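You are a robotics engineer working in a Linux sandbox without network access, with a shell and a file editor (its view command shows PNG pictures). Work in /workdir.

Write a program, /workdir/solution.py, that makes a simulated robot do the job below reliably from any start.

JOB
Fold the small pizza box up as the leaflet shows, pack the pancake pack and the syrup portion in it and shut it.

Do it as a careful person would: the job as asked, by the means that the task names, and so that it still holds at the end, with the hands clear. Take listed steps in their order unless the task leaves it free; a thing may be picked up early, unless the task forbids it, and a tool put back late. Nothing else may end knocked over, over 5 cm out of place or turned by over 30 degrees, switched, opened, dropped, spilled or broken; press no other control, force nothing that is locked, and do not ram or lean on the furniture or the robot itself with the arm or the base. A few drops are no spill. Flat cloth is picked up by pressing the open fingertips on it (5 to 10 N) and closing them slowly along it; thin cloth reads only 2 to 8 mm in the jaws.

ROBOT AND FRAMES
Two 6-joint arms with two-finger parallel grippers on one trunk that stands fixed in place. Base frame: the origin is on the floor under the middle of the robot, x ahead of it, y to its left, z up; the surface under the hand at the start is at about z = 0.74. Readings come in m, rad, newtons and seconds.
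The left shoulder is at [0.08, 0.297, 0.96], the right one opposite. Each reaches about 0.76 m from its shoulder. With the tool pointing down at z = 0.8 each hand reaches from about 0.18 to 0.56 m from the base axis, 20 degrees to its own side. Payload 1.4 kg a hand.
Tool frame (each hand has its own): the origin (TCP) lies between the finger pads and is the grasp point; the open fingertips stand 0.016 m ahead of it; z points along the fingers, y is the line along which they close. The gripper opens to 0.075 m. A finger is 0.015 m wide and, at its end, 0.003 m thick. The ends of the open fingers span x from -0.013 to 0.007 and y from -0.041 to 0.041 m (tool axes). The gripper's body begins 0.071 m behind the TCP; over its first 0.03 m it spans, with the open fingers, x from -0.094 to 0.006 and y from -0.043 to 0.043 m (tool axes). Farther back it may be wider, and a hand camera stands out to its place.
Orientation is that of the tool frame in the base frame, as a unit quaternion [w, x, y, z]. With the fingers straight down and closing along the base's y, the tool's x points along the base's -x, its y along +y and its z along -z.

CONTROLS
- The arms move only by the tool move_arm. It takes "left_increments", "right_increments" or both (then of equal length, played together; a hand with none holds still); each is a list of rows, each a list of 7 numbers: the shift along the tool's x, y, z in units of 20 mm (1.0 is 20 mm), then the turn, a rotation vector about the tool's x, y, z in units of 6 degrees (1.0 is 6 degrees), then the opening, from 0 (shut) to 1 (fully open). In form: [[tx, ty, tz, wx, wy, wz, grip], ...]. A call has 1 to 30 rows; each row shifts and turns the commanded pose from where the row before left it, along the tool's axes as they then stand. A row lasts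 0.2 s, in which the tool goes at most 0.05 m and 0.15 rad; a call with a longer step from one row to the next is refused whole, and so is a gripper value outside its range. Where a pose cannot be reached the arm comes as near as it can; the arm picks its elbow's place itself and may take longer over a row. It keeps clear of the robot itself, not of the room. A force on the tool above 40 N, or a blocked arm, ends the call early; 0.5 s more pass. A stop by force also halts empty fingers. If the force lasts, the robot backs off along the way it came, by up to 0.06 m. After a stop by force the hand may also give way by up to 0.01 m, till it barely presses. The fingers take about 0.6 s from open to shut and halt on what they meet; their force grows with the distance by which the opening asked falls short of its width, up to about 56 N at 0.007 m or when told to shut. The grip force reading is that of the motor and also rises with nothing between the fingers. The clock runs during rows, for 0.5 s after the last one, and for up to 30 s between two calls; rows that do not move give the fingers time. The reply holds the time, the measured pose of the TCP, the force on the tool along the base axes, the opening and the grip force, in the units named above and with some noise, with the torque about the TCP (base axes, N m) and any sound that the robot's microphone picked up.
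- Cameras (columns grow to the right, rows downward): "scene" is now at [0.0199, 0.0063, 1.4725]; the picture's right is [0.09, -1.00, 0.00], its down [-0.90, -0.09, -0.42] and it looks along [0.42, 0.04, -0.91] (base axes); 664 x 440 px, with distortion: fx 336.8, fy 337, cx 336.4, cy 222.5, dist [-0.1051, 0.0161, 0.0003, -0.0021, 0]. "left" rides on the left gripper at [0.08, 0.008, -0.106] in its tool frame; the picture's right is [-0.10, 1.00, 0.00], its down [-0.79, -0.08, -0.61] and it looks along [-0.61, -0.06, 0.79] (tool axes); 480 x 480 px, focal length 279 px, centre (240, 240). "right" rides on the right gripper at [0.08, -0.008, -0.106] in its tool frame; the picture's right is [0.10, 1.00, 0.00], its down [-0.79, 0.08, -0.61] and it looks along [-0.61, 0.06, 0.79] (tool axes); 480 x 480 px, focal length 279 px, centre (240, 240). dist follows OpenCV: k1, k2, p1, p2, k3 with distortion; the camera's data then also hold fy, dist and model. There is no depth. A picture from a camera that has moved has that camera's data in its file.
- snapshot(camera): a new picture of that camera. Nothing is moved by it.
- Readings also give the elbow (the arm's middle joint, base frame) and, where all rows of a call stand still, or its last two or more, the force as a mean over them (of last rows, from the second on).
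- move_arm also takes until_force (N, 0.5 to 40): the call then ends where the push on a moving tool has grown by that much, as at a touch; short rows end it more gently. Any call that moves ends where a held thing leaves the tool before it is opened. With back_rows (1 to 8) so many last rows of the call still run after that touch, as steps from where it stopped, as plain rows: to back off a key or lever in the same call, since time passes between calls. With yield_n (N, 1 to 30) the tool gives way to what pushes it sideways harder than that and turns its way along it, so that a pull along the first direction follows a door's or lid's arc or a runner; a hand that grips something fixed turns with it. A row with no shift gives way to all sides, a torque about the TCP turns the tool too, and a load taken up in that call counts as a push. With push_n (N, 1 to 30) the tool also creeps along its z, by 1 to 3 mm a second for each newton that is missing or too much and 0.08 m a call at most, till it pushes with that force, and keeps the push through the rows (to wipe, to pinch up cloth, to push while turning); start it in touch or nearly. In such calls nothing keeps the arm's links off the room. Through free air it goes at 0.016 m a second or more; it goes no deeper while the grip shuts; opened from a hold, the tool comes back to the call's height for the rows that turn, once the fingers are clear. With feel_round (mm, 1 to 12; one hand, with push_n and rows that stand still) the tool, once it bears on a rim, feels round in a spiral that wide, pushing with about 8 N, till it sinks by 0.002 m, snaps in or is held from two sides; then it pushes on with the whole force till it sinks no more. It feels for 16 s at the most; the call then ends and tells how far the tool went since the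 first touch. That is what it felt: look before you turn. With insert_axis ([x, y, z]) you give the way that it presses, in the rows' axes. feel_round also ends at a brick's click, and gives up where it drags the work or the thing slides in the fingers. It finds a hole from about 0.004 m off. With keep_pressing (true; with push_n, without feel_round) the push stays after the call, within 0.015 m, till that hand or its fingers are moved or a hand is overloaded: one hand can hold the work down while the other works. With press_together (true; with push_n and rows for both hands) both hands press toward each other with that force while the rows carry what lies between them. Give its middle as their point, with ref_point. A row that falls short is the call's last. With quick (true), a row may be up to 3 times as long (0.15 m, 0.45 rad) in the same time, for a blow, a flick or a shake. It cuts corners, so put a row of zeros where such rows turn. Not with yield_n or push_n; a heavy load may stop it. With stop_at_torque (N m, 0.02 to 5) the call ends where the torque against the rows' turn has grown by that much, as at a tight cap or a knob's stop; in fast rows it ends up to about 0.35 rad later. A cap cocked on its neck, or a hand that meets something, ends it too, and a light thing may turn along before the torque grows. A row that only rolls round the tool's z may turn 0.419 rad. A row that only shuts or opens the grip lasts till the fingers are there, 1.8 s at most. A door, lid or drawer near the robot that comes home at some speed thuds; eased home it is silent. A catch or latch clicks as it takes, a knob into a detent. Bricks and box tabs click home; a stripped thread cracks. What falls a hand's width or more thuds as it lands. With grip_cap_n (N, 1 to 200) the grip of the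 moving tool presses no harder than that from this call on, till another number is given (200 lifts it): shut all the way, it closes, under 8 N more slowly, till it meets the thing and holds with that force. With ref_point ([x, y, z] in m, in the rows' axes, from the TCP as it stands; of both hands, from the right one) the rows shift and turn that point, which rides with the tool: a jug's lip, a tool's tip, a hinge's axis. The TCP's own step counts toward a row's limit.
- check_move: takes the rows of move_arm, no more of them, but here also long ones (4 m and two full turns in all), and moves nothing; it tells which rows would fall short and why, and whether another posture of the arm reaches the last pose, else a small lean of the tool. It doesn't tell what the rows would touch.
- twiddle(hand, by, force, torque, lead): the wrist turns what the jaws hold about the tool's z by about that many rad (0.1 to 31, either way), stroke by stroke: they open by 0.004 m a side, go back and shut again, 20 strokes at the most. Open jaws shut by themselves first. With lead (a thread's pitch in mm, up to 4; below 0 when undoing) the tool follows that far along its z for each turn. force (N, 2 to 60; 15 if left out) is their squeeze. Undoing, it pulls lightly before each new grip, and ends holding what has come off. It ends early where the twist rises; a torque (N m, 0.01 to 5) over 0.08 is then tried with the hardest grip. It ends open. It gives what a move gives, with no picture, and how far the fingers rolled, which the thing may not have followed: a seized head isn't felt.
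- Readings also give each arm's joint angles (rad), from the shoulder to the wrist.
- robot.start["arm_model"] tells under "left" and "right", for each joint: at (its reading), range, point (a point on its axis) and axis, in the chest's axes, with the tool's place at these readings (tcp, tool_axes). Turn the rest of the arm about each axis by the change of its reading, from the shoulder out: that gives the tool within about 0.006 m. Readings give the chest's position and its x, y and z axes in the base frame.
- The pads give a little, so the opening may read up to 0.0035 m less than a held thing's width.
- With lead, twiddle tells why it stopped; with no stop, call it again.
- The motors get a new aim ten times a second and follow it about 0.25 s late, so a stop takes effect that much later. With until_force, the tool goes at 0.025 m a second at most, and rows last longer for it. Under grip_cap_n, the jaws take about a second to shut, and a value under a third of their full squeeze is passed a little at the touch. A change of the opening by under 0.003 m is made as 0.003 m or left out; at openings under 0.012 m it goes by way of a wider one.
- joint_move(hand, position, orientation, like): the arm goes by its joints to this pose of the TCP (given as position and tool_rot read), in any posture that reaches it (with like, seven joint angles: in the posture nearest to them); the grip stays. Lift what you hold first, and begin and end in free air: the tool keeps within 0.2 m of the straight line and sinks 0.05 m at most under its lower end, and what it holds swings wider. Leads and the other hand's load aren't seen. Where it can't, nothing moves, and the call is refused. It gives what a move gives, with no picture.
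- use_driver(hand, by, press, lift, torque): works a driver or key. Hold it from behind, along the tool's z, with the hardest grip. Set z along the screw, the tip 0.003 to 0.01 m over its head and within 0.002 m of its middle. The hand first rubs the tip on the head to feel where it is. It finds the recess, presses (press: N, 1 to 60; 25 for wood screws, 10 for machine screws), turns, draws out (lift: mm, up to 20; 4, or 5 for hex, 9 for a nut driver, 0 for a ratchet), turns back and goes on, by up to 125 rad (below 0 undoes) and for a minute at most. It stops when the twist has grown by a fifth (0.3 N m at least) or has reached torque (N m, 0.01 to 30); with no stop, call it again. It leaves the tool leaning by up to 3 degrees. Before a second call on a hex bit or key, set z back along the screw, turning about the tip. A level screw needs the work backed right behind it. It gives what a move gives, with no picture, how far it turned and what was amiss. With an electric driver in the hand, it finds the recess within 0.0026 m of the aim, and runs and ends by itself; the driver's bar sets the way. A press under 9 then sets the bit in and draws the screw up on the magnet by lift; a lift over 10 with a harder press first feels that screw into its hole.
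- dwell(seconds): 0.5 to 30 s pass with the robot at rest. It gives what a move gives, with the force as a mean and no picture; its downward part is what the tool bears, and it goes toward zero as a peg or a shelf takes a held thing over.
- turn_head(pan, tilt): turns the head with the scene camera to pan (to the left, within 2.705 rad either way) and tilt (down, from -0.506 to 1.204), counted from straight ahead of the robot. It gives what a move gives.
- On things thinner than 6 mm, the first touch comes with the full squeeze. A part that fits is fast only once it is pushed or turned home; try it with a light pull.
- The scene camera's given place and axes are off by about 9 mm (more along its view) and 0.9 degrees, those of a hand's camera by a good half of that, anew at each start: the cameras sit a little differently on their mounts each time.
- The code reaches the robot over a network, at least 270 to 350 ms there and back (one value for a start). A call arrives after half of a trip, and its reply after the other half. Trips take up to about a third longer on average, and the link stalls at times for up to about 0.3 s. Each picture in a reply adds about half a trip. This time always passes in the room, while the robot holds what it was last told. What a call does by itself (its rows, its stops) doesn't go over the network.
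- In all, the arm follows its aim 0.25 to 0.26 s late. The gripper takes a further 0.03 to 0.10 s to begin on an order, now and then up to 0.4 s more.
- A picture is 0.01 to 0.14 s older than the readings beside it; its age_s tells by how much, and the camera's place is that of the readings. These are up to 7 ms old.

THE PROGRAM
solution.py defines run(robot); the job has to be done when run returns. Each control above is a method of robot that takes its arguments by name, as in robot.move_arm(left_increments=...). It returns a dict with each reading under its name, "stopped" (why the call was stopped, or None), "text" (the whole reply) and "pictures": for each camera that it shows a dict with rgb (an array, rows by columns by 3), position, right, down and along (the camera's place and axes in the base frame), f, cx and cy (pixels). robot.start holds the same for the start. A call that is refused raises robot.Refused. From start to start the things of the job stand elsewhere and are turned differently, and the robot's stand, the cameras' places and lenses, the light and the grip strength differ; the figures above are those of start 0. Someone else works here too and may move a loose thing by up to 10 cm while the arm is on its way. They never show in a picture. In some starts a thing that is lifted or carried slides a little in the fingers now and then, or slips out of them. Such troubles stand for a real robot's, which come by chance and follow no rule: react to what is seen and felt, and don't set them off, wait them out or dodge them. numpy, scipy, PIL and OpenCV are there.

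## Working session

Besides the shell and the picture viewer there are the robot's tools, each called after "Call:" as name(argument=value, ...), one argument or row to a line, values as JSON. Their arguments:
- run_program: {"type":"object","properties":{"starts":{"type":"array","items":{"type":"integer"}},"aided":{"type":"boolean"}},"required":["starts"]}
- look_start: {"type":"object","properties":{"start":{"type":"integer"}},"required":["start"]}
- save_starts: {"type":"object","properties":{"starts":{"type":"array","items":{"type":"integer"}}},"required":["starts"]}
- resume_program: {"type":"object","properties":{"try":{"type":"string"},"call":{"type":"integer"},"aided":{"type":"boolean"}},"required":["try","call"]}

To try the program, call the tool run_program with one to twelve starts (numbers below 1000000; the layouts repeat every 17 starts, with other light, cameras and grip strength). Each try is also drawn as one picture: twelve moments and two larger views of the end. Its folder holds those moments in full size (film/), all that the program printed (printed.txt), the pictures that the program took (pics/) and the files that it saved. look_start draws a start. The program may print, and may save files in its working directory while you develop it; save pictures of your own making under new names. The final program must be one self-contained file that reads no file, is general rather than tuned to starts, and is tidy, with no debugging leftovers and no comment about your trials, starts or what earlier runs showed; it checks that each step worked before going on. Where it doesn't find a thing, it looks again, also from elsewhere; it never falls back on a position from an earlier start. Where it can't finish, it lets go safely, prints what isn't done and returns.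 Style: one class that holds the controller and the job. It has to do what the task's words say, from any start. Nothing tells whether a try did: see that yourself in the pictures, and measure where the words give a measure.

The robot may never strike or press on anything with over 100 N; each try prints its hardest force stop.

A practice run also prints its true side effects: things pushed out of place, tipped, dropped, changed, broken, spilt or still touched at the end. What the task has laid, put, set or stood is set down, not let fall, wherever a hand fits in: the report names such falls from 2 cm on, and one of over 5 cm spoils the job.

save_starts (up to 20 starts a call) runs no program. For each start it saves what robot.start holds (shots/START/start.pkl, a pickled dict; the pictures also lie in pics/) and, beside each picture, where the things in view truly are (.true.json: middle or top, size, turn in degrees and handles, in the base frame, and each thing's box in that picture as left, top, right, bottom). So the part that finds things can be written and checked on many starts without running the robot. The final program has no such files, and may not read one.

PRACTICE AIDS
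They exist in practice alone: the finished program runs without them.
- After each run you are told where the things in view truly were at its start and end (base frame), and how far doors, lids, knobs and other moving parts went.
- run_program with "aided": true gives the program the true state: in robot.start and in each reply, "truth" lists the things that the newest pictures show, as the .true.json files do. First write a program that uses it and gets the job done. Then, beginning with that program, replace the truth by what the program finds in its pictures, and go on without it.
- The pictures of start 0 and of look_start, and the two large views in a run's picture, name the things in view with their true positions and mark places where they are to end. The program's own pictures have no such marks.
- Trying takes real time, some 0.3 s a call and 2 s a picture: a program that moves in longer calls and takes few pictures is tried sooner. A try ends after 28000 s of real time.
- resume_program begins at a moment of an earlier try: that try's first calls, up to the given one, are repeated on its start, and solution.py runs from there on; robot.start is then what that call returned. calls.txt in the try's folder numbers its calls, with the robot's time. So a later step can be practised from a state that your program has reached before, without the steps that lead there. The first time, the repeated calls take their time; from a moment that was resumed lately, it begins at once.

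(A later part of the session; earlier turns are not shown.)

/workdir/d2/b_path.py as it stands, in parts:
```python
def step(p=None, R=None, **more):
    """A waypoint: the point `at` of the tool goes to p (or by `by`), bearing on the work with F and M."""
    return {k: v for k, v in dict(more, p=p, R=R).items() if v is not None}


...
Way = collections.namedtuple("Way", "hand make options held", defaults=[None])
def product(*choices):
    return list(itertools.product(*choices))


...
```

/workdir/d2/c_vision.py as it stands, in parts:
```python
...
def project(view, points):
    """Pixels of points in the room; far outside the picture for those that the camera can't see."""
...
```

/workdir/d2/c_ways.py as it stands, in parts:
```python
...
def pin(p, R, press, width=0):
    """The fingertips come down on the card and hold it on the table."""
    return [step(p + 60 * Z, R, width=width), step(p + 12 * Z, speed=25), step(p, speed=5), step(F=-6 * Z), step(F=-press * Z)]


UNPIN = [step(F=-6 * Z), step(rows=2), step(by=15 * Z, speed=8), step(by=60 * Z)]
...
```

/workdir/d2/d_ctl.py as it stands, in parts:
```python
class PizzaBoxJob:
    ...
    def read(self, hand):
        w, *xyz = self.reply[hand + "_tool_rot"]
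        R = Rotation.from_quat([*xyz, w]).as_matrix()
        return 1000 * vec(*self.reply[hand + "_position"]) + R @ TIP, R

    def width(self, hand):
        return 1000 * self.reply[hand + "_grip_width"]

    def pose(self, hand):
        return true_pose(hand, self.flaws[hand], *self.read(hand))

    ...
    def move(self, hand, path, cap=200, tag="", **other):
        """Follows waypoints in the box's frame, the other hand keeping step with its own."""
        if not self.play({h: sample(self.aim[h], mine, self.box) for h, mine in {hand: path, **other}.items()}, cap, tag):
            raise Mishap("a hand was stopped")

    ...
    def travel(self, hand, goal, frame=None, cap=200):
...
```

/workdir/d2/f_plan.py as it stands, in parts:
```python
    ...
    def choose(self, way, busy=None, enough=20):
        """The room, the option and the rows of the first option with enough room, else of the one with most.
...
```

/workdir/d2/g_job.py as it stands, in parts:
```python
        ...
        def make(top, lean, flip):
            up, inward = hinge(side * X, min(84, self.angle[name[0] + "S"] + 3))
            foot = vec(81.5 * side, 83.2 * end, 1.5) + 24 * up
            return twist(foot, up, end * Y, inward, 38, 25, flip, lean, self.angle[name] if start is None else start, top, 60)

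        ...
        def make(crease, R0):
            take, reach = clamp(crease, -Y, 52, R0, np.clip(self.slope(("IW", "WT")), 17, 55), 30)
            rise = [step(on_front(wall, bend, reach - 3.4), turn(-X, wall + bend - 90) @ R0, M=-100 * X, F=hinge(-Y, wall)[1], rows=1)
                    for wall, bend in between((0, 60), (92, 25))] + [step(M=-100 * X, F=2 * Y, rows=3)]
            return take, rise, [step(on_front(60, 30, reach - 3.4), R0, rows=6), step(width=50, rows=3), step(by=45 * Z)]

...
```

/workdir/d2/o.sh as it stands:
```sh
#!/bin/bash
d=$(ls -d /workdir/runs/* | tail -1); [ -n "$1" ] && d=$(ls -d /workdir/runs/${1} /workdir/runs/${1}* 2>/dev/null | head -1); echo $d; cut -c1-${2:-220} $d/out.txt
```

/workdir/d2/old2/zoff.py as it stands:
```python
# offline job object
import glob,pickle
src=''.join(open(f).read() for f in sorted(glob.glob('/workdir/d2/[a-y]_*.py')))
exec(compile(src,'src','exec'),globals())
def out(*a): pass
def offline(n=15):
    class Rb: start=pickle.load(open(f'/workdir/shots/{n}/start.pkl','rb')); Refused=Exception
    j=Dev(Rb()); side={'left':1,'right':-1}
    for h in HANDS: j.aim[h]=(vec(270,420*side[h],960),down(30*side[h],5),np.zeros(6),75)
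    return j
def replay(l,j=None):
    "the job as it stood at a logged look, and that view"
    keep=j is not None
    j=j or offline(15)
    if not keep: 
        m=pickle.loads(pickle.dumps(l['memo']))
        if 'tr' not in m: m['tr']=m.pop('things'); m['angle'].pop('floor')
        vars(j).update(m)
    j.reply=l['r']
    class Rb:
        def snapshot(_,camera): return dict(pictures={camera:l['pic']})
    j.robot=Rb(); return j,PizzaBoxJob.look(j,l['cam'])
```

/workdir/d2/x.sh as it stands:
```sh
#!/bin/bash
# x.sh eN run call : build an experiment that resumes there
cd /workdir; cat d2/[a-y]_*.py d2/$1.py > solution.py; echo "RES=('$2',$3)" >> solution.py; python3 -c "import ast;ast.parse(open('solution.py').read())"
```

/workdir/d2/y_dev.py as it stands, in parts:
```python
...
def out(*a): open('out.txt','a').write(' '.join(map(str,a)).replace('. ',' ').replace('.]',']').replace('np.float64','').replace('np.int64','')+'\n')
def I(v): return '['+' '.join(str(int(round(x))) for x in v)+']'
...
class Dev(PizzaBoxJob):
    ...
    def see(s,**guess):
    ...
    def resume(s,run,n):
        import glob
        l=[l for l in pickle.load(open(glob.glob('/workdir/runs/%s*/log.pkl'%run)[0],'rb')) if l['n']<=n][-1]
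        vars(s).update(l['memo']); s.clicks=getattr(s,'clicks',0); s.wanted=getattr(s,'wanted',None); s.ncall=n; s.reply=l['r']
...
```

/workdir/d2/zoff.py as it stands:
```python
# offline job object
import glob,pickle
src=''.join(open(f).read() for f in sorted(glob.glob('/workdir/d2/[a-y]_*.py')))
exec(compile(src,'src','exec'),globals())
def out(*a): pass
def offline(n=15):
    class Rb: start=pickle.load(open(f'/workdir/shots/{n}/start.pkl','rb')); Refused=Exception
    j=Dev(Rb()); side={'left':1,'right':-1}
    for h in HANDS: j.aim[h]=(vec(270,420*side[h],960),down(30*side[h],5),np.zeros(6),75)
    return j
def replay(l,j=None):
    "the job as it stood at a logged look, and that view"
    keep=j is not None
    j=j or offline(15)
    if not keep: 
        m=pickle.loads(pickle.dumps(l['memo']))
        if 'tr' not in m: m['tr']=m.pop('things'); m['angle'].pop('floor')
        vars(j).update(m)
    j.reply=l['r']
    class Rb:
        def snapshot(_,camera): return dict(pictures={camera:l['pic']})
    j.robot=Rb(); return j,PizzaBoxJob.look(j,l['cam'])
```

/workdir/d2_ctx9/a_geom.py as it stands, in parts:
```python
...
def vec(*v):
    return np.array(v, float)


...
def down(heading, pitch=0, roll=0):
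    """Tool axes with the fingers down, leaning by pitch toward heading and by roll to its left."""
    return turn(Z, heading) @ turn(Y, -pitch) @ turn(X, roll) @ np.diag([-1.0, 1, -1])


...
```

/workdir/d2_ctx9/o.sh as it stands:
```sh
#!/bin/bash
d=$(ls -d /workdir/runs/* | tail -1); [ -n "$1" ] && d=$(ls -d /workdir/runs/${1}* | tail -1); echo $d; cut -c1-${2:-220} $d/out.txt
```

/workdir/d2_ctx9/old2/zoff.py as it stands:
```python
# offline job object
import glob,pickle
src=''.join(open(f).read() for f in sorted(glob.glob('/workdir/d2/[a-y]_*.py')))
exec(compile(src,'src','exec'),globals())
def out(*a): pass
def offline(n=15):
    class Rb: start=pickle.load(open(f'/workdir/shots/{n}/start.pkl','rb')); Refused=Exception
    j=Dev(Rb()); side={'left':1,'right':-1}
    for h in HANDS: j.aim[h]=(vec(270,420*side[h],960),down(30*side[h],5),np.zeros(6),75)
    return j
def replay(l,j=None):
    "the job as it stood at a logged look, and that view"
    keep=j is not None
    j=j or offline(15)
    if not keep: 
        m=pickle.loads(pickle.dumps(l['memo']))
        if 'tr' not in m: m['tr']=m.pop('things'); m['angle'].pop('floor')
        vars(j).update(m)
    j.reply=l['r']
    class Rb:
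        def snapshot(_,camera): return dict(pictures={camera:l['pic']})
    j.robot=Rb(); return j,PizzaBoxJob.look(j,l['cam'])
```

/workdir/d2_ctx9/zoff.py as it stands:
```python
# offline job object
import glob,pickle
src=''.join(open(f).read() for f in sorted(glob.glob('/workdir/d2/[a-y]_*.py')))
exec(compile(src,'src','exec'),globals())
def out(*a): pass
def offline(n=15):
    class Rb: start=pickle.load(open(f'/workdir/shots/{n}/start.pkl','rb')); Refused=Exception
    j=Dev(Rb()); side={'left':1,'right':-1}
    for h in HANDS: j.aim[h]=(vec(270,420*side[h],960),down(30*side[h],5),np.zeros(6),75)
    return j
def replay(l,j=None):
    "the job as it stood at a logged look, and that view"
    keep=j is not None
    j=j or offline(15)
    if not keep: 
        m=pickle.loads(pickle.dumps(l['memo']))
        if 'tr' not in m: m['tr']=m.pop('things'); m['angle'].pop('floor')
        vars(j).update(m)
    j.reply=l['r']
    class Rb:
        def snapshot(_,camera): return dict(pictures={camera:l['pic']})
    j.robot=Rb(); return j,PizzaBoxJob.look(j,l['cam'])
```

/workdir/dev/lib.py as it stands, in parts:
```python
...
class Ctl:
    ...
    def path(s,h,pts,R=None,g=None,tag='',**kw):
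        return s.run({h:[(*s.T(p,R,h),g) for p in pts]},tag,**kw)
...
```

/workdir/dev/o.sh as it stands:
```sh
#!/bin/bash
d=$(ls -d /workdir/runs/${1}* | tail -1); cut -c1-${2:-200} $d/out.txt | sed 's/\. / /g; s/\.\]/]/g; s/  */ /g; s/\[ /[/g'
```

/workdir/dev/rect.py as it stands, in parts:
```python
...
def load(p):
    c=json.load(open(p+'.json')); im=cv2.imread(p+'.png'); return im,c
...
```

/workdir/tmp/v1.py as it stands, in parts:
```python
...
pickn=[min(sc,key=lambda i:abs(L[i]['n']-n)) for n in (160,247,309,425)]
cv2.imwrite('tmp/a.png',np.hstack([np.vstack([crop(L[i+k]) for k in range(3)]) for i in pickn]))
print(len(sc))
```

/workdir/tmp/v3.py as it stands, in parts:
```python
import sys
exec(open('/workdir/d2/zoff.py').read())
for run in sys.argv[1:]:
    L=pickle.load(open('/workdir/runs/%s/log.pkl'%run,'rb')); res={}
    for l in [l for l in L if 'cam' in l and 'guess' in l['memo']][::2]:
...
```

```bash
cd /workdir; sed -n '/== packing the pan/,$p' runs/108_start11/out.txt | sed -E 's/ (RS|LS|RF|LF|FW|WT|IW)[-+]?[0-9]+//g; s/ +/ /g' | cut -c1-200 | tail -n +6; echo;  sed -n '/== steering the wings/,$p' runs/108_start3/out.txt | sed -E 's/ (RS|LS|RF|LF|FW|WT|IW)[-+]?[0-9]+//g; s/ +/ /g' | cut -c1-200
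```

```text
take[356] l[-170 387 7] e[2 0 1] F[0 -1 -1] w52/6 | box[399 -67] y12 LB83 RB83 BW16 LID39 LW70 RW69 FL52 
carry[357] l[-167 386 84] e[4 -1 -7] F[0 0 2] w52/6 | box[399 -67] y12 LB83 RB83 BW16 LID39 LW70 RW69 FL52 
carry[359] l[-26 9 13] e[2 3 4] F[-3 -4 -4] w52/6 | box[387 -83] y18 LB83 RB83 BW24 LID40 LW70 RW69 FL52 
leave[360] l[-26 9 102] e[2 3 -2] F[-2 -2 0] w62/0 | box[392 -80] y16 LB83 RB83 BW23 LID40 LW70 RW69 FL52 
 see[362] box[392 -80] y16 LB83 RB83 BW23 LID40 LW70 RW69 FL52 sh0.99 ERR MOVED14
 # == packing the syrup portion 362
 # place 1 -> 20 cost 0 [-1 0 0]
 see[365] box[392 -80] y16 LB83 RB83 BW23 LID40 LW70 RW69 FL52 sh0.99 ERR
drag[366] l[80 9 34] e[-1 -1 1] F[0 -1 0] w2/54 | box[391 -80] y16 LB83 RB83 BW23 LID39 LW70 RW69 FL52 
slide[367] l[78 8 33] e[-3 -2 0] F[3 1 -3] w2/54 | box[379 -80] y16 LB83 RB83 BW22 LID39 LW70 RW69 FL52 
 see[370] box[379 -80] y16 LB83 RB83 BW22 LID39 LW70 RW69 FL52 sh0.98 ERR
 see[373] box[379 -80] y16 LB83 RB83 BW22 LID39 LW70 RW69 FL52 sh1.00 ERR LID+5
take[374] r[38 -298 7] e[0 1 1] F[1 0 0] w48/4 | box[379 -80] y16 LB83 RB83 BW22 LID39 LW70 RW69 FL52 
carry[375] r[41 -296 88] e[3 3 -3] F[0 0 2] w48/3 | box[379 -80] y16 LB83 RB83 BW22 LID39 LW70 RW69 FL52 
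carry[377] r[41 7 10] e[3 1 1] F[0 0 -4] w48/4 | box[379 -80] y16 LB83 RB83 BW22 LID39 LW70 RW69 FL52 
leave[378] r[42 6 101] e[4 0 -3] F[0 -1 1] w58/0 | box[379 -80] y16 LB83 RB83 BW22 LID39 LW70 RW69 FL52 
 see[380] box[379 -80] y16 LB83 RB83 BW22 LID39 LW70 RW69 FL52 sh1.00 ERR LID+5
 # == steering the wings in 380
 see[383] box[379 -80] y16 LB83 RB83 BW22 LID39 LW70 RW69 FL52 sh1.00 ERR
hold[384] r[3 -86 52] e[3 -2 -4] F[1 1 -14] | box[379 -80] y16 LB83 RB83 BW22 LID39 LW70 RW69 FL52 
 see[388] box[379 -80] y16 LB83 RB83 BW22 LID39 LW70 RW69 FL52 sh1.00 ERR
rise[389] l[-50 8 159] e[-1 -4 2] F[1 2 0] w75/0 | box[378 -80] y16 LB85 RB83 BW42 LID89 LW66 RW67 FL53 
 see[394] box[378 -80] y16 LB85 RB86 BW43 LID88 LW66 RW67 FL52 sh0.65 ERR BW+58 LID-57 d[0 37] y-0.2 MOVED37
 see[398] box[378 -80] y16 LB85 RB86 BW43 LID88 LW66 RW67 FL52 sh0.67 ERR BW+61 LID-60 d[-1 38] y-0.1
near[399] r[73 2 149] e[2 0 -1] F[0 -1 -1] w75/0 | box[378 -80] y16 LB85 RB86 BW43 LID88 LW66 RW67 FL52 
wings[400] l[-37 0 157] e[5 -5 5] F[4 0 0] w68/2 r[55 1 151] e[0 -4 -1] F[-3 -1 0] w47/2 | box[387 -73] y20 LB85 RB86 BW32 LID91 LW66 RW72 FL54 
wings[401] l[-47 -35 118] e[-5 -5 12] F[6 2 -2] w68/2 r[3 -2 0] r[47 -29 120] e[-8 2 14] F[-7 1 -9] w47/0 r[-1 -3 -1] | box[397 -61] y22 LB85 RB86 BW29 LID112 LW48 RW59 FL39 
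wings[402] l[-62 -11 150] e[3 0 -4] F[-4 -1 0] w75/0 r[90 -14 144] e[4 1 -3] F[1 0 1] w75/0 | box[397 -59] y23 LB85 RB86 BW34 LID92 LW54 RW57 FL41 
 see[405] box[397 -59] y23 LB85 RB88 BW34 LID92 LW54 RW57 FL41 sh0.42 ERR BW+61 LID-8 LW+32 RW+32 FL-36 d[-1 39] y0.5 MOVED25
 # == steering the flap in 405
 # == pressing the lid shut 405
 see[409] box[398 -58] y23 LB85 RB88 BW27 LID61 LW54 RW57 FL42 sh0.82 ERR BW+62 LID+28 LW+7 RW+21 FL-52 d[-2 43] y0.9
press[410] r[32 -89 22] e[32 -13 -34] F[0 0 0] r[4 6 0] | box[398 -58] y23 LB85 RB88 BW27 LID61 LW54 RW57 FL42 
 see[413] box[398 -58] y23 LB85 RB88 BW27 LID61 LW54 RW57 FL42 sh0.86 ERR BW+57 LID+31 RW+20 FL-56 d[-1 44] y1.0
END robot 1072 s, real 1041 s, cpu 171 s, calls 413

 # == steering the wings in 488
 see[492] box[465 2] y162 RB83 LB84 BW26 LID21 RW70 LW69 FL51 sh1.00 ERR
hold[493] l[1 -84 52] e[1 0 -4] F[0 0 -13] | box[465 2] y162 RB83 LB84 BW26 LID21 RW70 LW69 FL51 
 # route 6 21
 see[497] box[465 2] y162 RB83 LB84 BW26 LID21 RW69 LW69 FL51 sh1.00 ERR
rise[498] r[-49 7 156] e[1 -5 -1] F[2 0 0] w75/0 | box[465 2] y162 RB83 LB89 BW85 LID42 RW69 LW69 FL51 
near[504] l[71 3 147] e[0 1 -3] F[2 0 0] w75/0 | box[465 2] y162 RB89 LB89 BW85 LID42 RW69 LW69 FL51 
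wings[505] r[-44 -1 155] e[-1 -6 3] F[6 1 -3] w68/1 l[54 -3 145] e[-1 -7 -7] F[-5 1 1] w47/1 | box[467 7] y162 RB89 LB89 BW87 LID43 RW112 LW85 FL51 
wings[506] r[-41 -39 113] e[1 -8 7] F[4 -1 -2] w68/1 l[57 -36 100] e[1 -5 -6] F[-3 -1 1] w47/2 | box[463 8] y163 RB90 LB89 BW90 LID64 RW114 LW87 FL51 
wings[507] r[-65 -14 154] e[0 -3 -1] F[-3 -2 0] w75/0 l[87 -13 143] e[2 3 -4] F[0 1 2] w75/0 | box[462 8] y161 RB89 LB89 BW87 LID54 RW86 LW86 FL51 
 see[510] box[462 8] y161 RB89 LB89 BW87 LID54 RW86 LW86 FL51 sh0.99 
 # == steering the flap in 510
stop[515] r[2 94 26] e[2 -1 -2] F[0 -2 0] w75/0 | box[464 13] y161 RB89 LB89 BW84 LID44 RW74 LW86 FL51 
 see[519] box[539 36] y164 RB87 LB87 BW56 LID38 RW70 LW69 FL62 sh0.30 ERR BW-31 RW+5 LW-55 FL-11 d[29 2] y1.5 MOVED57
 see[523] box[539 36] y164 RB87 LB87 BW56 LID38 RW70 LW69 FL52 sh1.00 ERR d[-1 -4] y-0.2 MOVED30
 see[527] box[539 36] y164 RB87 LB87 BW56 LID38 RW70 LW69 FL52 sh0.99 ERR d[-1 -4] y-0.3
lip[528] l[2 -39 140] e[2 3 -3] F[3 -1 -1] w75/0 | box[539 36] y164 RB87 LB87 BW57 LID38 RW70 LW69 FL52 
shut[529] r[0 65 39] e[0 -28 11] F[0 0 0] w75/0 r[-5 1 2] l[13 -20 54] e[13 29 -4] F[-1 0 0] w60/0 r[3 -2 -3] | box[594 125] y168 RB87 LB86 BW51 LID29 RW59 LW69 FL40 
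shut[530] r[2 88 27] e[2 -5 -1] F[0 0 0] w75/0 l[10 -59 49] e[10 0 -11] F[-3 0 -1] w75/0 | box[594 125] y168 RB87 LB86 BW46 LID29 RW59 LW69 FL40 
shut[531] r[3 129 84] e[3 -4 -4] F[0 0 0] w75/0 l[3 -58 105] e[3 1 -6] F[0 0 0] w75/0 | box[594 125] y168 RB87 LB86 BW45 LID29 RW59 LW69 FL40 
 see[534] box[594 125] y168 RB86 LB86 BW45 LID29 RW59 LW69 FL40 sh0.33 ERR BW+11 LID-12 RW+9 FL+48 d[-1 123] y0.3 MOVED45
 # route 3 31
 see[539] box[594 125] y168 RB86 LB86 BW45 LID29 RW59 LW69 FL40 sh0.96 ERR RW+8 FL+49 MOVED125
 # choose 4
 # route -2 9
 see[543] box[611 187] y167 RB86 LB86 BW49 LID25 RW59 LW69 FL28 sh0.89 ERR FL+59 MOVED63
 # choose -119
 # MISHAP there is no room
 see[549] box[613 202] y167 RB86 LB86 BW48 LID26 RW59 LW69 FL34 sh0.92 ERR MOVED15
 # choose -148
 # MISHAP there is no room
 see[555] box[613 202] y167 RB86 LB86 BW48 LID26 RW59 LW69 FL34 sh0.91 ERR RW+5
 # choose -148
 # MISHAP there is no room
 see[561] box[613 202] y167 RB86 LB86 BW48 LID26 RW59 LW69 FL34 sh0.92 ERR RW+6
UNFINISHED steering the flap in
END robot 1470 s, real 1320 s, cpu 217 s, calls 561
```

```bash
cd /workdir; sed '/== folding the second/,$d' runs/108_start2/out.txt | sed -E 's/ +/ /g' | cut -c1-260; grep -E "syr|pan" runs/108_start2/out.txt | sed -E 's/ +/ /g; s/(see\[[0-9]+\]).* sh/\1 sh/' | cut -c1-100 | head -20;  sed -n '/== locking/,/== creasing/p' runs/108_start2/out.txt | sed -E 's/ (RB|LB)[-+]?[0-9]+//g; s/ +/ /g' | cut -c1-200 | grep -vE "^(nip|ease)" | head -48
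```

```text
gauge [2 -2 0] chi2 0.5 17
 see[40] box[497 111] y-168 sh1.00 ERR syr794
 # == folding the first side up 40
 # place -30 -> 20 cost 2 [-4 0 0]
 see[43] box[497 111] y-168 sh1.00 ERR syr794
drag[44] l[1 -30 3] e[1 0 0] F[1 0 -6] w60/0 | box[497 111] y-168 
slide[45] l[-2 -28 4] e[-2 2 1] F[3 -1 -6] w60/0 | box[447 112] y-165 
 see[48] box[447 112] y-165 sh1.00 ERR syr794 MOVED30
 see[51] box[447 112] y-165 sh1.00 ERR syr794
roll[53] l[89 -36 16] e[-8 -1 -7] F[-2 1 -15] w34/0 | box[449 112] y-166 RS18 
 see[56] box[449 113] y-166 RS16 sh1.00 ERR syr794
roll[59] l[101 -35 22] e[3 0 3] F[1 1 -1] w46/3 r[0 10 0] | box[450 112] y-165 t1 z0.743 RS49 stopped in row 8 (left hand): the force on the tool passed its limit a
 # MISHAP a hand was stopped
 see[67] box[443 104] y-168 RS57 sh0.99 ERR syr794
 # place 6 -> 20 cost 0 [0 0 1]
drag[73] r[96 8 30] e[-1 -2 2] F[0 0 0] w2/57 | box[443 104] y-168 RS57 
slide[74] r[94 5 29] e[-4 -5 1] F[0 2 -3] w2/56 | box[445 108] y-160 RS57 
 see[78] box[445 108] y-160 RS57 sh1.00 
 see[82] box[445 108] y-160 RS57 sh1.00 ERR syr794
take[83] l[88 4 33] e[-4 4 4] F[1 -1 -5] w2/57 | box[453 107] y-160 RS68 
fold[84] l[54 2 24] e[-6 2 3] F[3 0 -8] w2/57 | box[446 109] y-158 RS138 RF-3 RB-3 
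 see[87] box[442 106] y-159 RS72 sh1.00 ERR syr794
 see[40] sh1.00 ERR syr794
 see[43] sh1.00 ERR syr794
 see[48] sh1.00 ERR syr794 MOVED30
 see[51] sh1.00 ERR syr794
 see[56] sh1.00 ERR syr794
 see[67] sh0.99 ERR syr794
 see[82] sh1.00 ERR syr794
 see[87] sh1.00 ERR syr794
 see[92] sh1.00 ERR syr794
 see[97] sh1.00 ERR syr794
 see[102] sh1.00 ERR syr794
 see[107] sh0.96 ERR syr794
 see[113] sh1.00 ERR syr794
 see[117] sh0.99 ERR syr794
 see[122] sh0.99 ERR syr794
 see[128] sh0.98 ERR syr794
 see[132] sh0.99 ERR syr794
 see[139] sh0.99 ERR syr794
 see[143] sh0.99 ERR syr794
 see[149] sh0.99 ERR syr794
 # == locking the front wall 222
hold[227] r[-82 52 30] e[-1 2 -3] F[1 1 -11] w2/57 | box[407 -16] y163 RS64 LS90 RF62 LF85 FW37 IW24 
push[232] l[75 -67 65] e[4 2 -2] F[0 2 0] w75/0 | box[407 -17] y163 RS63 LS90 RF95 LF90 FW90 WT5 IW31 
over[233] l[53 -64 30] e[-8 -11 -4] F[-3 -5 -5] w44/0 r[-3 2 1] | box[412 -14] y161 RS89 LS90 RF89 LF89 FW87 WT81 IW64 
over[234] l[42 -82 28] e[3 2 -2] F[-1 0 -1] w40/0 | box[413 -11] y160 RS89 LS90 RF89 LF89 FW86 WT74 IW65 
take[235] l[44 -86 26] e[5 -4 4] F[-4 2 -10] w9/57 | box[413 -16] y162 RS88 LS91 RF90 LF90 FW90 WT69 IW111 
 # place -64 -> 20 cost 1 [-1 -2 0]
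slide[241] l[43 -79 27] e[-3 -1 5] F[-1 0 -6] w9/23 | box[403 -69] y164 t1 z0.744 RS88 LS90 RF90 LF90 FW90 WT68 IW112 
seat[250] r[-42 -88 54] e[-2 -1 -1] F[0 -2 -7] | box[403 -70] y164 t1 z0.742 RS88 LS90 RF90 LF90 FW90 WT68 IW112 
seat[251] r[-42 -87 52] e[-2 0 -3] F[0 0 -18] | box[403 -70] y164 t1 z0.742 RS88 LS90 RF90 LF90 FW90 WT68 IW112 
seat[253] r[-42 -87 51] e[-2 0 -4] F[-2 -1 -21] | box[403 -70] y164 RS88 LS88 RF90 LF90 FW90 WT73 IW93 
seat[256] r[-42 -87 50] e[-2 0 -5] F[-1 0 -22] | box[403 -70] y164 RS89 LS89 RF90 LF90 FW90 WT77 IW88 
seat[259] r[-42 -87 50] e[-2 0 -5] F[0 0 -22] | box[403 -70] y164 RS89 LS89 RF90 LF90 FW89 WT80 IW86 
 tight {'r reach': 4}
 tight {'r reach': 4}
seat[264] r[-43 -89 53] e[-3 -2 -2] F[1 1 -6] | box[403 -71] y164 RS88 LS88 RF90 LF90 FW90 WT71 IW104 
seat[265] r[-43 -88 51] e[-3 -1 -4] F[0 0 -17] | box[403 -71] y164 RS88 LS88 RF90 LF90 FW90 WT71 IW104 
seat[267] r[-43 -88 51] e[-3 -1 -4] F[0 1 -19] | box[403 -71] y164 RS88 LS88 RF90 LF90 FW89 WT71 IW96 
seat[270] r[-44 -89 47] e[-4 -2 -8] F[-3 0 -22] | box[403 -72] y164 t1 z0.742 RS88 LS88 RF90 LF90 FW89 WT67 IW99 
seat[273] r[-44 -90 48] e[-4 -3 -7] F[1 1 -22] | box[403 -72] y164 RS88 LS88 RF90 LF90 FW89 WT68 IW99 
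 tight {'r reach': 4}
 tight {'r reach': 4}
seat[278] r[-42 -89 53] e[-2 -2 -2] F[0 1 -7] | box[403 -72] y164 RS88 LS88 RF90 LF90 FW90 WT69 IW109 
seat[279] r[-42 -87 51] e[-2 0 -4] F[-1 -1 -17] | box[403 -72] y164 t1 z0.742 RS88 LS88 RF90 LF90 FW90 WT70 IW110 
seat[281] r[-42 -87 50] e[-2 0 -5] F[-1 0 -20] | box[403 -72] y164 RS88 LS88 RF90 LF90 FW90 WT69 IW98 
seat[284] r[-44 -88 48] e[-4 -1 -7] F[0 0 -21] | box[402 -72] y164 t1 z0.743 RS88 LS88 RF90 LF90 FW89 WT67 IW99 
seat[287] r[-44 -88 48] e[-4 -1 -7] F[0 0 -22] | box[402 -72] y164 RS88 LS88 RF90 LF90 FW89 WT68 IW99 
 tight {'r reach': 4}
 tight {'r reach': 4}
seat[292] r[-43 -86 53] e[-3 1 -2] F[-2 -2 -8] | box[403 -72] y164 t1 z0.743 RS88 LS88 RF90 LF90 FW90 WT70 IW110 
seat[293] r[-42 -86 51] e[-2 1 -4] F[1 0 -18] | box[403 -72] y164 t1 z0.743 RS88 LS88 RF90 LF90 FW90 WT70 IW110 
seat[295] r[-42 -86 51] e[-2 1 -4] F[0 1 -20] | box[403 -72] y164 RS88 LS88 RF90 LF90 FW90 WT70 IW105 
seat[298] r[-43 -86 50] e[-3 1 -5] F[0 1 -23] | box[402 -72] y164 RS88 LS88 RF90 LF90 FW90 WT70 IW108 
seat[301] r[-43 -86 50] e[-3 1 -5] F[0 0 -24] | box[403 -72] y164 t1 z0.742 RS88 LS88 RF90 LF90 FW90 WT70 IW98 
 tight {'r reach': 4}
 tight {'r reach': 4}
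seat[306] r[-43 -89 51] e[-3 -2 -4] F[-3 -2 -6] | box[403 -73] y164 RS88 LS88 RF90 LF90 FW90 WT70 IW109 
seat[307] r[-43 -88 49] e[-3 -1 -6] F[1 0 -18] | box[403 -73] y164 RS88 LS88 RF90 LF90 FW90 WT70 IW109 
seat[309] r[-43 -89 48] e[-3 -2 -7] F[2 1 -20] | box[402 -73] y164 t1 z0.742 RS88 LS88 RF90 LF90 FW89 WT67 IW100 
seat[312] r[-43 -88 48] e[-3 -1 -7] F[-1 1 -22] | box[403 -73] y164 t1 z0.743 RS88 LS88 RF90 LF90 FW89 WT68 IW100 
seat[315] r[-43 -88 48] e[-3 -1 -7] F[0 1 -22] | box[403 -73] y164 t1 z0.742 RS88 LS88 RF90 LF90 FW89 WT68 IW100 
 tight {'r reach': 4}
 see[321] box[399 -64] y164 RS77 LS77 RF76 LF76 FW50 WT42 IW62 sh0.52 ERR RF+12 LF+12 FW+41 IW+75
 tight {'r reach': 4}
 see[326] box[399 -64] y164 RS77 LS77 RF76 LF76 FW50 WT42 IW62 sh0.73 ERR RF+12 LF+11 FW+43 IW+73
press[327] l[2 -49 45] e[2 34 -10] F[-1 -4 -25] r[6 0 -1] | box[399 -64] y164 RS92 LS92 RF136 LF136 FW88 WT42 IW66 
 see[331] box[399 -64] y164 RS77 LS76 RF78 LF79 FW50 WT42 IW62 sh0.77 ERR RF+9 LF+8 FW+45 IW+75
 # == raising the back wall 331
```

```bash
cd /workdir; cat > d2/e2.py <<'E'
def experiment(j):
    j.resume(*RES); j.see(); sh=j.show; j.show=j.audit=lambda *a:0
    for pitch in (8,0,-8):
      for y in (-90,-86,-82,-78,-74):
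        j.move(j.front,[step(width=0,rows=5)],10)
        way=Way(j.back, lambda heading, x: [pin(vec(x, y, 55), down(heading, pitch, 27), 8)], product((245, 232, 220), (-55, -40)))
        room,opt,_=j.choose(way,[j.aim[j.front]]); path=way.make(*opt)[0]
        j.travel(j.back,dict(path[0],p=path[0]['p']-25*Z)); j.move(j.back,path[1:2]+[step(path[2]['p']+4*Z,speed=5)])
        tip=lambda: np.round((j.pose(j.back)[0]-j.box[0])@j.box[1],0); a=tip()
        j.move(j.back,path[2:]); b=tip()
        if b[2]>45:
            j.move(j.back,[step(F=-22*Z)]); j.move(j.front,[step(width=17,rows=4)]); c=tip(); s=j.T['WT'],j.T['IW']
        else: c=s=(0,)
        out(pitch,y,opt,round(room),I(a),I(b),I(c),I(s),j.clicks)
        j.move(j.back,UNPIN[:3])
E
d2/x.sh e2 108_start2 241
```

```text
(no output)
```

Call:
resume_program(
  try="108_start2",
  call=241,
  aided=true,
)

```text
start 2: the program ran to its end; ended at 850 s after 95 calls; force stops 1, the hardest at 40 N; side effects: pb syrup on the floor; picture: runs/109_start2/film.png
truly, at the start (base frame, m): small pizza box middle [0.497, 0.111, 0.741], turned -168.0 degrees; pancake pack middle [0.481, 0.466, 0.751], turned -114.0 degrees; small pizza box inside top [0.497, 0.109, 0.743], turned -168.0 degrees; syrup portion middle [0.405, -0.284, 0.749], turned -136.0 degrees; small pizza box right front ear middle [0.369, 0.199, 0.741], turned to -0.0 degrees (shut 90.0, open 0.0); small pizza box wall top middle [0.468, 0.249, 0.741], turned to -0.0 degrees (shut 90.0, open 0.0); small pizza box inner wall middle [0.462, 0.277, 0.741], turned to -0.0 degrees (shut 90.0, open 0.0); small pizza box front wall middle [0.474, 0.221, 0.741], turned to -0.0 degrees (shut 90.0, open 0.0); small pizza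 box right side middle [0.392, 0.089, 0.741], turned to -0.0 degrees (shut 90.0, open 0.0); small pizza box left front ear middle [0.579, 0.243, 0.741], turned to -0.0 degrees (shut 90.0, open 0.0); small pizza box right back ear middle [0.415, -0.02, 0.741], turned to 0.0 degrees (shut 90.0, open 0.0); small pizza box left side middle [0.602, 0.132, 0.741], turned to -0.0 degrees (shut 90.0, open 0.0); small pizza box back wall middle [0.519, 0.001, 0.741], turned to -0.0 degrees (shut 90.0, open 0.0); small pizza box lid flap middle [0.562, -0.204, 0.741], turned to 0.0 degrees (shut 90.0, open 0.0); small pizza box right lid wing middle [0.447, -0.127, 0.741], turned to 0.0 degrees (shut 90.0, open 0.0); small pizza box left back ear middle [0.624, 0.023, 0.741], turned to 0.0 degrees (shut 90.0, open 0.0)
truly, at the end (base frame, m): small pizza box middle [0.401, -0.07, 0.742], turned 165.0 degrees; small pizza box lid flap middle [0.316, -0.38, 0.742], turned to 0.2 degrees (shut 90.0, open 0.0); small pizza box lid middle [0.343, -0.281, 0.741], turned to 0.2 degrees (shut 90.0, open 0.0); small pizza box right lid wing middle [0.249, -0.259, 0.742], turned to 0.1 degrees (shut 90.0, open 0.0); small pizza box left lid wing middle [0.436, -0.31, 0.742], turned to 0.1 degrees (shut 90.0, open 0.0); small pizza box back wall middle [0.371, -0.178, 0.742], turned to -0.2 degrees (shut 90.0, open 0.0); small pizza box left back ear middle [0.43, -0.175, 0.768], turned to 67.2 degrees (shut 90.0, open 0.0); small pizza box right side middle [0.322, -0.048, 0.767], turned to 88.9 degrees (shut 90.0, open 0.0); small pizza box left side middle [0.48, -0.091, 0.767], turned to 88.9 degrees (shut 90.0, open 0.0)
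truly, parts that move: small pizza box right front ear turns from 90 (shut) to 0 (open) degrees: -0 at the start, -3.3 to 95.4 on the way, 89.6 at the end; small pizza box wall top turns from 90 (shut) to 0 (open) degrees: -0 at the start, -0.3 to 84 on the way, 82.8 at the end; small pizza box inner wall turns from 90 (shut) to 0 (open) degrees: -0 at the start, -0 to 112.2 on the way, 96.4 at the end; small pizza box front wall turns from 90 (shut) to 0 (open) degrees: -0 at the start, -1.5 to 90.4 on the way, 89.5 at the end; small pizza box right side turns from 90 (shut) to 0 (open) degrees: -0 at the start, -0 to 137.8 on the way, 88.9 at the end; small pizza box left front ear turns from 90 (shut) to 0 (open) degrees: -0 at the start, -2.9 to 113.4 on the way, 89.7 at the end; small pizza box right back ear turns from 90 (shut) to 0 (open) degrees: 0 at the start, -3.3 to 82 on the way, 67.5 at the end; small pizza box left side turns from 90 (shut) to 0 (open) degrees: -0 at the start, -0 to 137.4 on the way, 88.9 at the end
```

```bash
cd /workdir; d2/o.sh "" 200
```

```text
/workdir/runs/109_start2
   see[244] box[403 -69] y164 t1 z0.744 RS88 LS90 RF90 LF90 RB68 LB67 FW90 WT68 IW112 sh0.94 ERR  syr868
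8 -90 (220, -40) 15 [-41 -93 64] [-42 -91 53] [-44 -91 48] [66 99] 0
8 -86 (220, -40) 23 [-40 -90 64] [-41 -87 54] [-41 -86 51] [72 95] 0
8 -82 (220, -40) 30 [-41 -85 62] [-42 -83 54] [-42 -81 52] [71 104] 0
8 -78 (220, -40) 37 [-40 -81 63] [-41 -79 53] [-41 -77 51] [70 108] 0
8 -74 (220, -40) 40 [-41 -77 63] [-40 -61 26] [0] [0] 0
  # route -18 9
0 -90 (220, -40) -79 [-28 -80 53] [-36 -85 62] [-27 -75 49] [84 96] 1
  # route -18 3
0 -86 (220, -40) -72 [-30 -79 58] [-27 -74 43] [0] [0] 1
  # route -18 3
0 -82 (220, -40) -65 [-29 -74 53] [-51 -82 51] [-49 -80 49] [84 95] 1
  # route -18 3
0 -78 (220, -40) -58 [-32 -73 57] [-46 -70 38] [0] [0] 1
  # route -18 3
0 -74 (220, -40) -51 [-35 -72 57] [-31 -62 34] [0] [0] 1
  # route -20 4
-8 -90 (220, -40) -170 [-20 -71 50] [-18 -54 21] [0] [0] 1
  # route -21 3
-8 -86 (220, -40) -162 [-16 -67 38] [-25 -71 44] [0] [0] 1
  # route -21 3
-8 -82 (220, -40) -155 [-25 -68 48] [-22 -54 22] [0] [0] 1
  # route -22 3
-8 -78 (220, -40) -148 [-26 -67 49] [-26 -51 25] [0] [0] 1
  # route -22 3
-8 -74 (220, -40) -141 [-30 -65 52] [-24 -46 14] [0] [0] 1
END robot 832 s, real 175 s, cpu 7 s, calls 331
```

```bash
cd /workdir; cat > d2/e2.py <<'E'
def experiment(j):
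    j.resume(*RES); j.see(); sh=j.show; j.show=j.audit=lambda *a:0
    tip=lambda h: I((j.pose(h)[0]-j.box[0])@j.box[1]); F=lambda h: I(-vec(*j.reply[h+'_ft_force'])@j.box[1])
    def st(t): out(t,tip(j.back),F(j.back),tip(j.front),F(j.front),'w%.1f/%.0f'%(j.width(j.front),j.reply[j.front+'_finger_force']),'WT%.0f IW%.0f'%(j.T['WT'],j.T['IW']),j.clicks,j.reply['stopped'] or '')
    y=-82
    for mode in ('open','light','drag'):
        j.move(j.front,[step(width=17,rows=3)]); j.move(j.front,[step(width=0,rows=8)],5); st('nip')
        way=Way(j.back, lambda heading, x: [pin(vec(x, y, 55), down(heading, 8, 27), 8)], product((245, 232, 220), (-55, -40)))
        room,opt,_=j.choose(way,[j.aim[j.front]]); path=way.make(*opt)[0]
        j.travel(j.back,dict(path[0],p=path[0]['p']-25*Z)); j.move(j.back,path[1:]); st(mode)
        if mode=='open': j.move(j.front,[step(width=17,rows=4)])
        for P in (18,22,26,30):
            j.move(j.back,[step(F=-P*Z),step(F=-P*Z,rows=2)]); st(P)
        if mode=='drag': j.move(j.front,[step(F=-14*Z),step(F=-14*Z,rows=2)],5); st('dragged')
        j.move(j.back,UNPIN[:3]); st('off')
E
d2/x.sh e2 108_start2 241
```

```text
(no output)
```

Call:
resume_program(
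  try="108_start2",
  call=241,
  aided=true,
)

```text
start 2: the program ran to its end; ended at 747 s after 37 calls; force stops 0; side effects: pb syrup on the floor; picture: runs/110_start2/film.png
truly, at the start (base frame, m): small pizza box middle [0.497, 0.111, 0.741], turned -168.0 degrees; pancake pack middle [0.481, 0.466, 0.751], turned -114.0 degrees; small pizza box inside top [0.497, 0.109, 0.743], turned -168.0 degrees; syrup portion middle [0.405, -0.284, 0.749], turned -136.0 degrees; small pizza box right front ear middle [0.369, 0.199, 0.741], turned to -0.0 degrees (shut 90.0, open 0.0); small pizza box wall top middle [0.468, 0.249, 0.741], turned to -0.0 degrees (shut 90.0, open 0.0); small pizza box inner wall middle [0.462, 0.277, 0.741], turned to -0.0 degrees (shut 90.0, open 0.0); small pizza box front wall middle [0.474, 0.221, 0.741], turned to -0.0 degrees (shut 90.0, open 0.0); small pizza box right side middle [0.392, 0.089, 0.741], turned to -0.0 degrees (shut 90.0, open 0.0); small pizza box left front ear middle [0.579, 0.243, 0.741], turned to -0.0 degrees (shut 90.0, open 0.0); small pizza box right back ear middle [0.415, -0.02, 0.741], turned to 0.0 degrees (shut 90.0, open 0.0); small pizza box left side middle [0.602, 0.132, 0.741], turned to -0.0 degrees (shut 90.0, open 0.0); small pizza box back wall middle [0.519, 0.001, 0.741], turned to -0.0 degrees (shut 90.0, open 0.0); small pizza box lid flap middle [0.562, -0.204, 0.741], turned to 0.0 degrees (shut 90.0, open 0.0); small pizza box right lid wing middle [0.447, -0.127, 0.741], turned to 0.0 degrees (shut 90.0, open 0.0); small pizza box left back ear middle [0.624, 0.023, 0.741], turned to 0.0 degrees (shut 90.0, open 0.0)
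truly, at the end (base frame, m): small pizza box middle [0.402, -0.072, 0.741], turned 164.0 degrees; small pizza box lid flap middle [0.316, -0.382, 0.742], turned to 0.2 degrees (shut 90.0, open 0.0); small pizza box lid middle [0.344, -0.284, 0.742], turned to -0.0 degrees (shut 90.0, open 0.0); small pizza box right lid wing middle [0.25, -0.261, 0.742], turned to 0.1 degrees (shut 90.0, open 0.0); small pizza box left lid wing middle [0.436, -0.313, 0.742], turned to 0.2 degrees (shut 90.0, open 0.0); small pizza box back wall middle [0.372, -0.181, 0.742], turned to 0.0 degrees (shut 90.0, open 0.0); small pizza box left back ear middle [0.431, -0.178, 0.768], turned to 67.3 degrees (shut 90.0, open 0.0); small pizza box right side middle [0.323, -0.05, 0.767], turned to 88.4 degrees (shut 90.0, open 0.0); small pizza box left side middle [0.482, -0.095, 0.767], turned to 88.4 degrees (shut 90.0, open 0.0)
truly, parts that move: small pizza box right front ear turns from 90 (shut) to 0 (open) degrees: -0 at the start, -0 to 89.9 on the way, 89.6 at the end; small pizza box wall top turns from 90 (shut) to 0 (open) degrees: -0 at the start, -0 to 81.5 on the way, 71.6 at the end; small pizza box inner wall turns from 90 (shut) to 0 (open) degrees: -0 at the start, -0 to 112.2 on the way, 107.2 at the end; small pizza box front wall turns from 90 (shut) to 0 (open) degrees: -0 at the start, -0 to 90.1 on the way, 89.8 at the end; small pizza box right side turns from 90 (shut) to 0 (open) degrees: -0 at the start, -0 to 88.7 on the way, 88.4 at the end; small pizza box left front ear turns from 90 (shut) to 0 (open) degrees: -0 at the start, -0 to -0 on the way, -0 at the end; small pizza box right back ear turns from 90 (shut) to 0 (open) degrees: 0 at the start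, 0 to 67.7 on the way, 67.6 at the end; small pizza box left side turns from 90 (shut) to 0 (open) degrees: -0 at the start, -0 to 90.4 on the way, 88.4 at the end
```

```bash
cd /workdir; d2/o.sh "" 200
```

```text
/workdir/runs/110_start2
   see[244] box[403 -69] y164 t1 z0.744 RS88 LS90 RF90 LF90 RB68 LB67 FW90 WT68 IW112 sh0.97 ERR FL-5
nip [32 372 218] [1 1 0] [52 -81 27] [0 0 -3] w12.5/3 WT65 IW108 0 
open [-42 -82 54] [-4 -2 -7] [52 -81 27] [0 1 -2] w9.6/4 WT68 IW111 0 
18 [-42 -80 51] [-1 -1 -18] [51 -78 26] [-1 0 -1] w16.6/0 WT78 IW88 0 
22 [-43 -80 50] [0 2 -21] [51 -78 26] [0 0 -1] w16.6/0 WT81 IW86 0 
26 [-42 -79 49] [-1 0 -24] [51 -78 26] [1 0 -1] w16.6/1 WT81 IW85 0 
30 [-41 -78 47] [-1 0 -27] [51 -78 26] [0 0 -1] w16.6/1 WT82 IW85 0 
off [-38 -81 65] [-1 0 -1] [51 -78 26] [-1 0 -1] w16.9/1 WT76 IW90 0 
nip [-38 -81 65] [-1 0 1] [51 -78 25] [-1 1 -1] w12.2/7 WT71 IW102 0 
light [-40 -82 54] [-3 -2 -7] [51 -78 25] [0 0 0] w12.2/6 WT71 IW102 0 
18 [-41 -80 52] [0 0 -17] [51 -78 25] [1 0 0] w12.2/5 WT71 IW102 0 
22 [-41 -79 51] [0 0 -21] [51 -78 25] [0 0 0] w12.2/6 WT71 IW102 0 
26 [-41 -79 50] [-2 -1 -25] [51 -78 25] [-1 0 -1] w12.2/6 WT71 IW102 0 
30 [-40 -77 48] [-1 -1 -28] [51 -79 25] [0 -1 -1] w12.2/7 WT71 IW102 0 
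off [-41 -83 67] [0 -1 -1] [51 -79 25] [0 0 -3] w12.2/6 WT71 IW103 0 
nip [-41 -83 67] [0 -1 0] [51 -79 25] [-1 1 -1] w9.6/19 WT70 IW108 0 
drag [-41 -81 54] [-4 -3 -7] [51 -79 25] [0 -1 -1] w9.6/7 WT69 IW109 0 
18 [-42 -79 52] [-1 0 -17] [51 -79 25] [0 -1 -1] w9.6/7 WT69 IW109 0 
22 [-43 -79 52] [1 1 -21] [51 -79 25] [1 -1 0] w9.6/7 WT70 IW109 0 
26 [-42 -79 51] [-1 0 -24] [51 -79 25] [0 0 0] w9.6/7 WT70 IW109 0 
30 [-40 -77 48] [0 0 -29] [51 -80 25] [1 -1 -1] w9.6/7 WT70 IW109 0 
dragged [-40 -77 48] [-1 0 -28] [54 -80 20] [1 -1 -11] w9.9/8 WT70 IW109 0 
off [-40 -83 67] [-2 -1 -1] [54 -80 20] [1 -1 -11] w9.6/7 WT69 IW109 0 
END robot 730 s, real 64 s, cpu 3 s, calls 273
```

```bash
cd /workdir; python3 - <<'E'
exec(open('/workdir/d2/zoff.py').read())
L=pickle.load(open('/workdir/runs/108_start2/log.pkl','rb'))
sc=[l for l in L if l.get('cam')=='scene']
ims=[]
for l in sc[:2]:
    j,v=replay(l); im=np.ascontiguousarray(v['rgb'][...,::-1]); c,_=cv2.findContours(v['hidden'],cv2.RETR_LIST,cv2.CHAIN_APPROX_NONE); cv2.drawContours(im,c,-1,(0,255,0),1)
    for n,(p,R) in j.things.items(): cv2.circle(im,tuple(np.int32(project(v,p))),12,(0,0,255),1); print(n,p)
    ims.append(im)
cv2.imwrite('tmp/a.png',np.hstack(ims))
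E
```

```text
pancake pack [472. 468. 740.]
syrup portion [488. 504. 740.]
```

View /workdir/tmp/a.png

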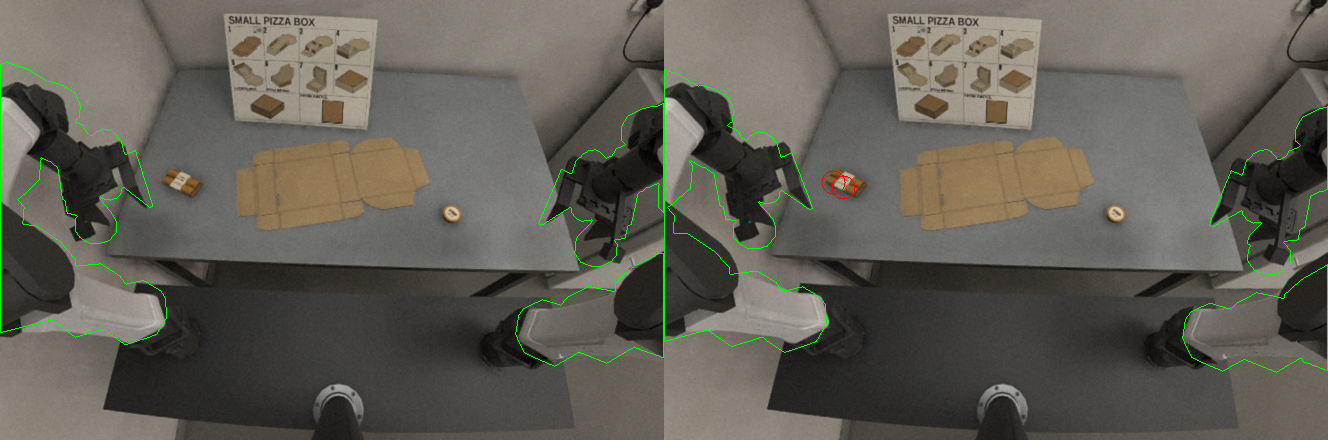

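```bash
cd /workdir; python3 - <<'E'
exec(open('/workdir/d2/zoff.py').read())
ims=[]
for run,n0,n1 in (('108_start3',470,489),('108_start11',360,381)):
    L=pickle.load(open('/workdir/runs/%s/log.pkl'%run,'rb'))
    ls=[l for l in L if 'cam' in l and n0<=l['n']<=n1]; print([(l['cam'],l['n']) for l in ls])
    for l in ls[-2:]:
        j,v=replay(l); im=np.ascontiguousarray(v['rgb'][...,::-1])
        if l['cam']=='scene':
            u,w=np.int32(project(v,j.box[0])); im=im[w-70:w+50,u-60:u+60]
        ims.append(cv2.resize(im,(380,380),interpolation=cv2.INTER_CUBIC))
cv2.imwrite('tmp/a.png',np.hstack(ims))
E
```

```text
[('scene', 470), ('scene', 476), ('left', 477), ('scene', 480), ('right', 481), ('scene', 487), ('right', 488)]
[('scene', 361), ('left', 362), ('scene', 364), ('left', 365), ('scene', 369), ('left', 370), ('scene', 373), ('scene', 379), ('right', 380)]
```

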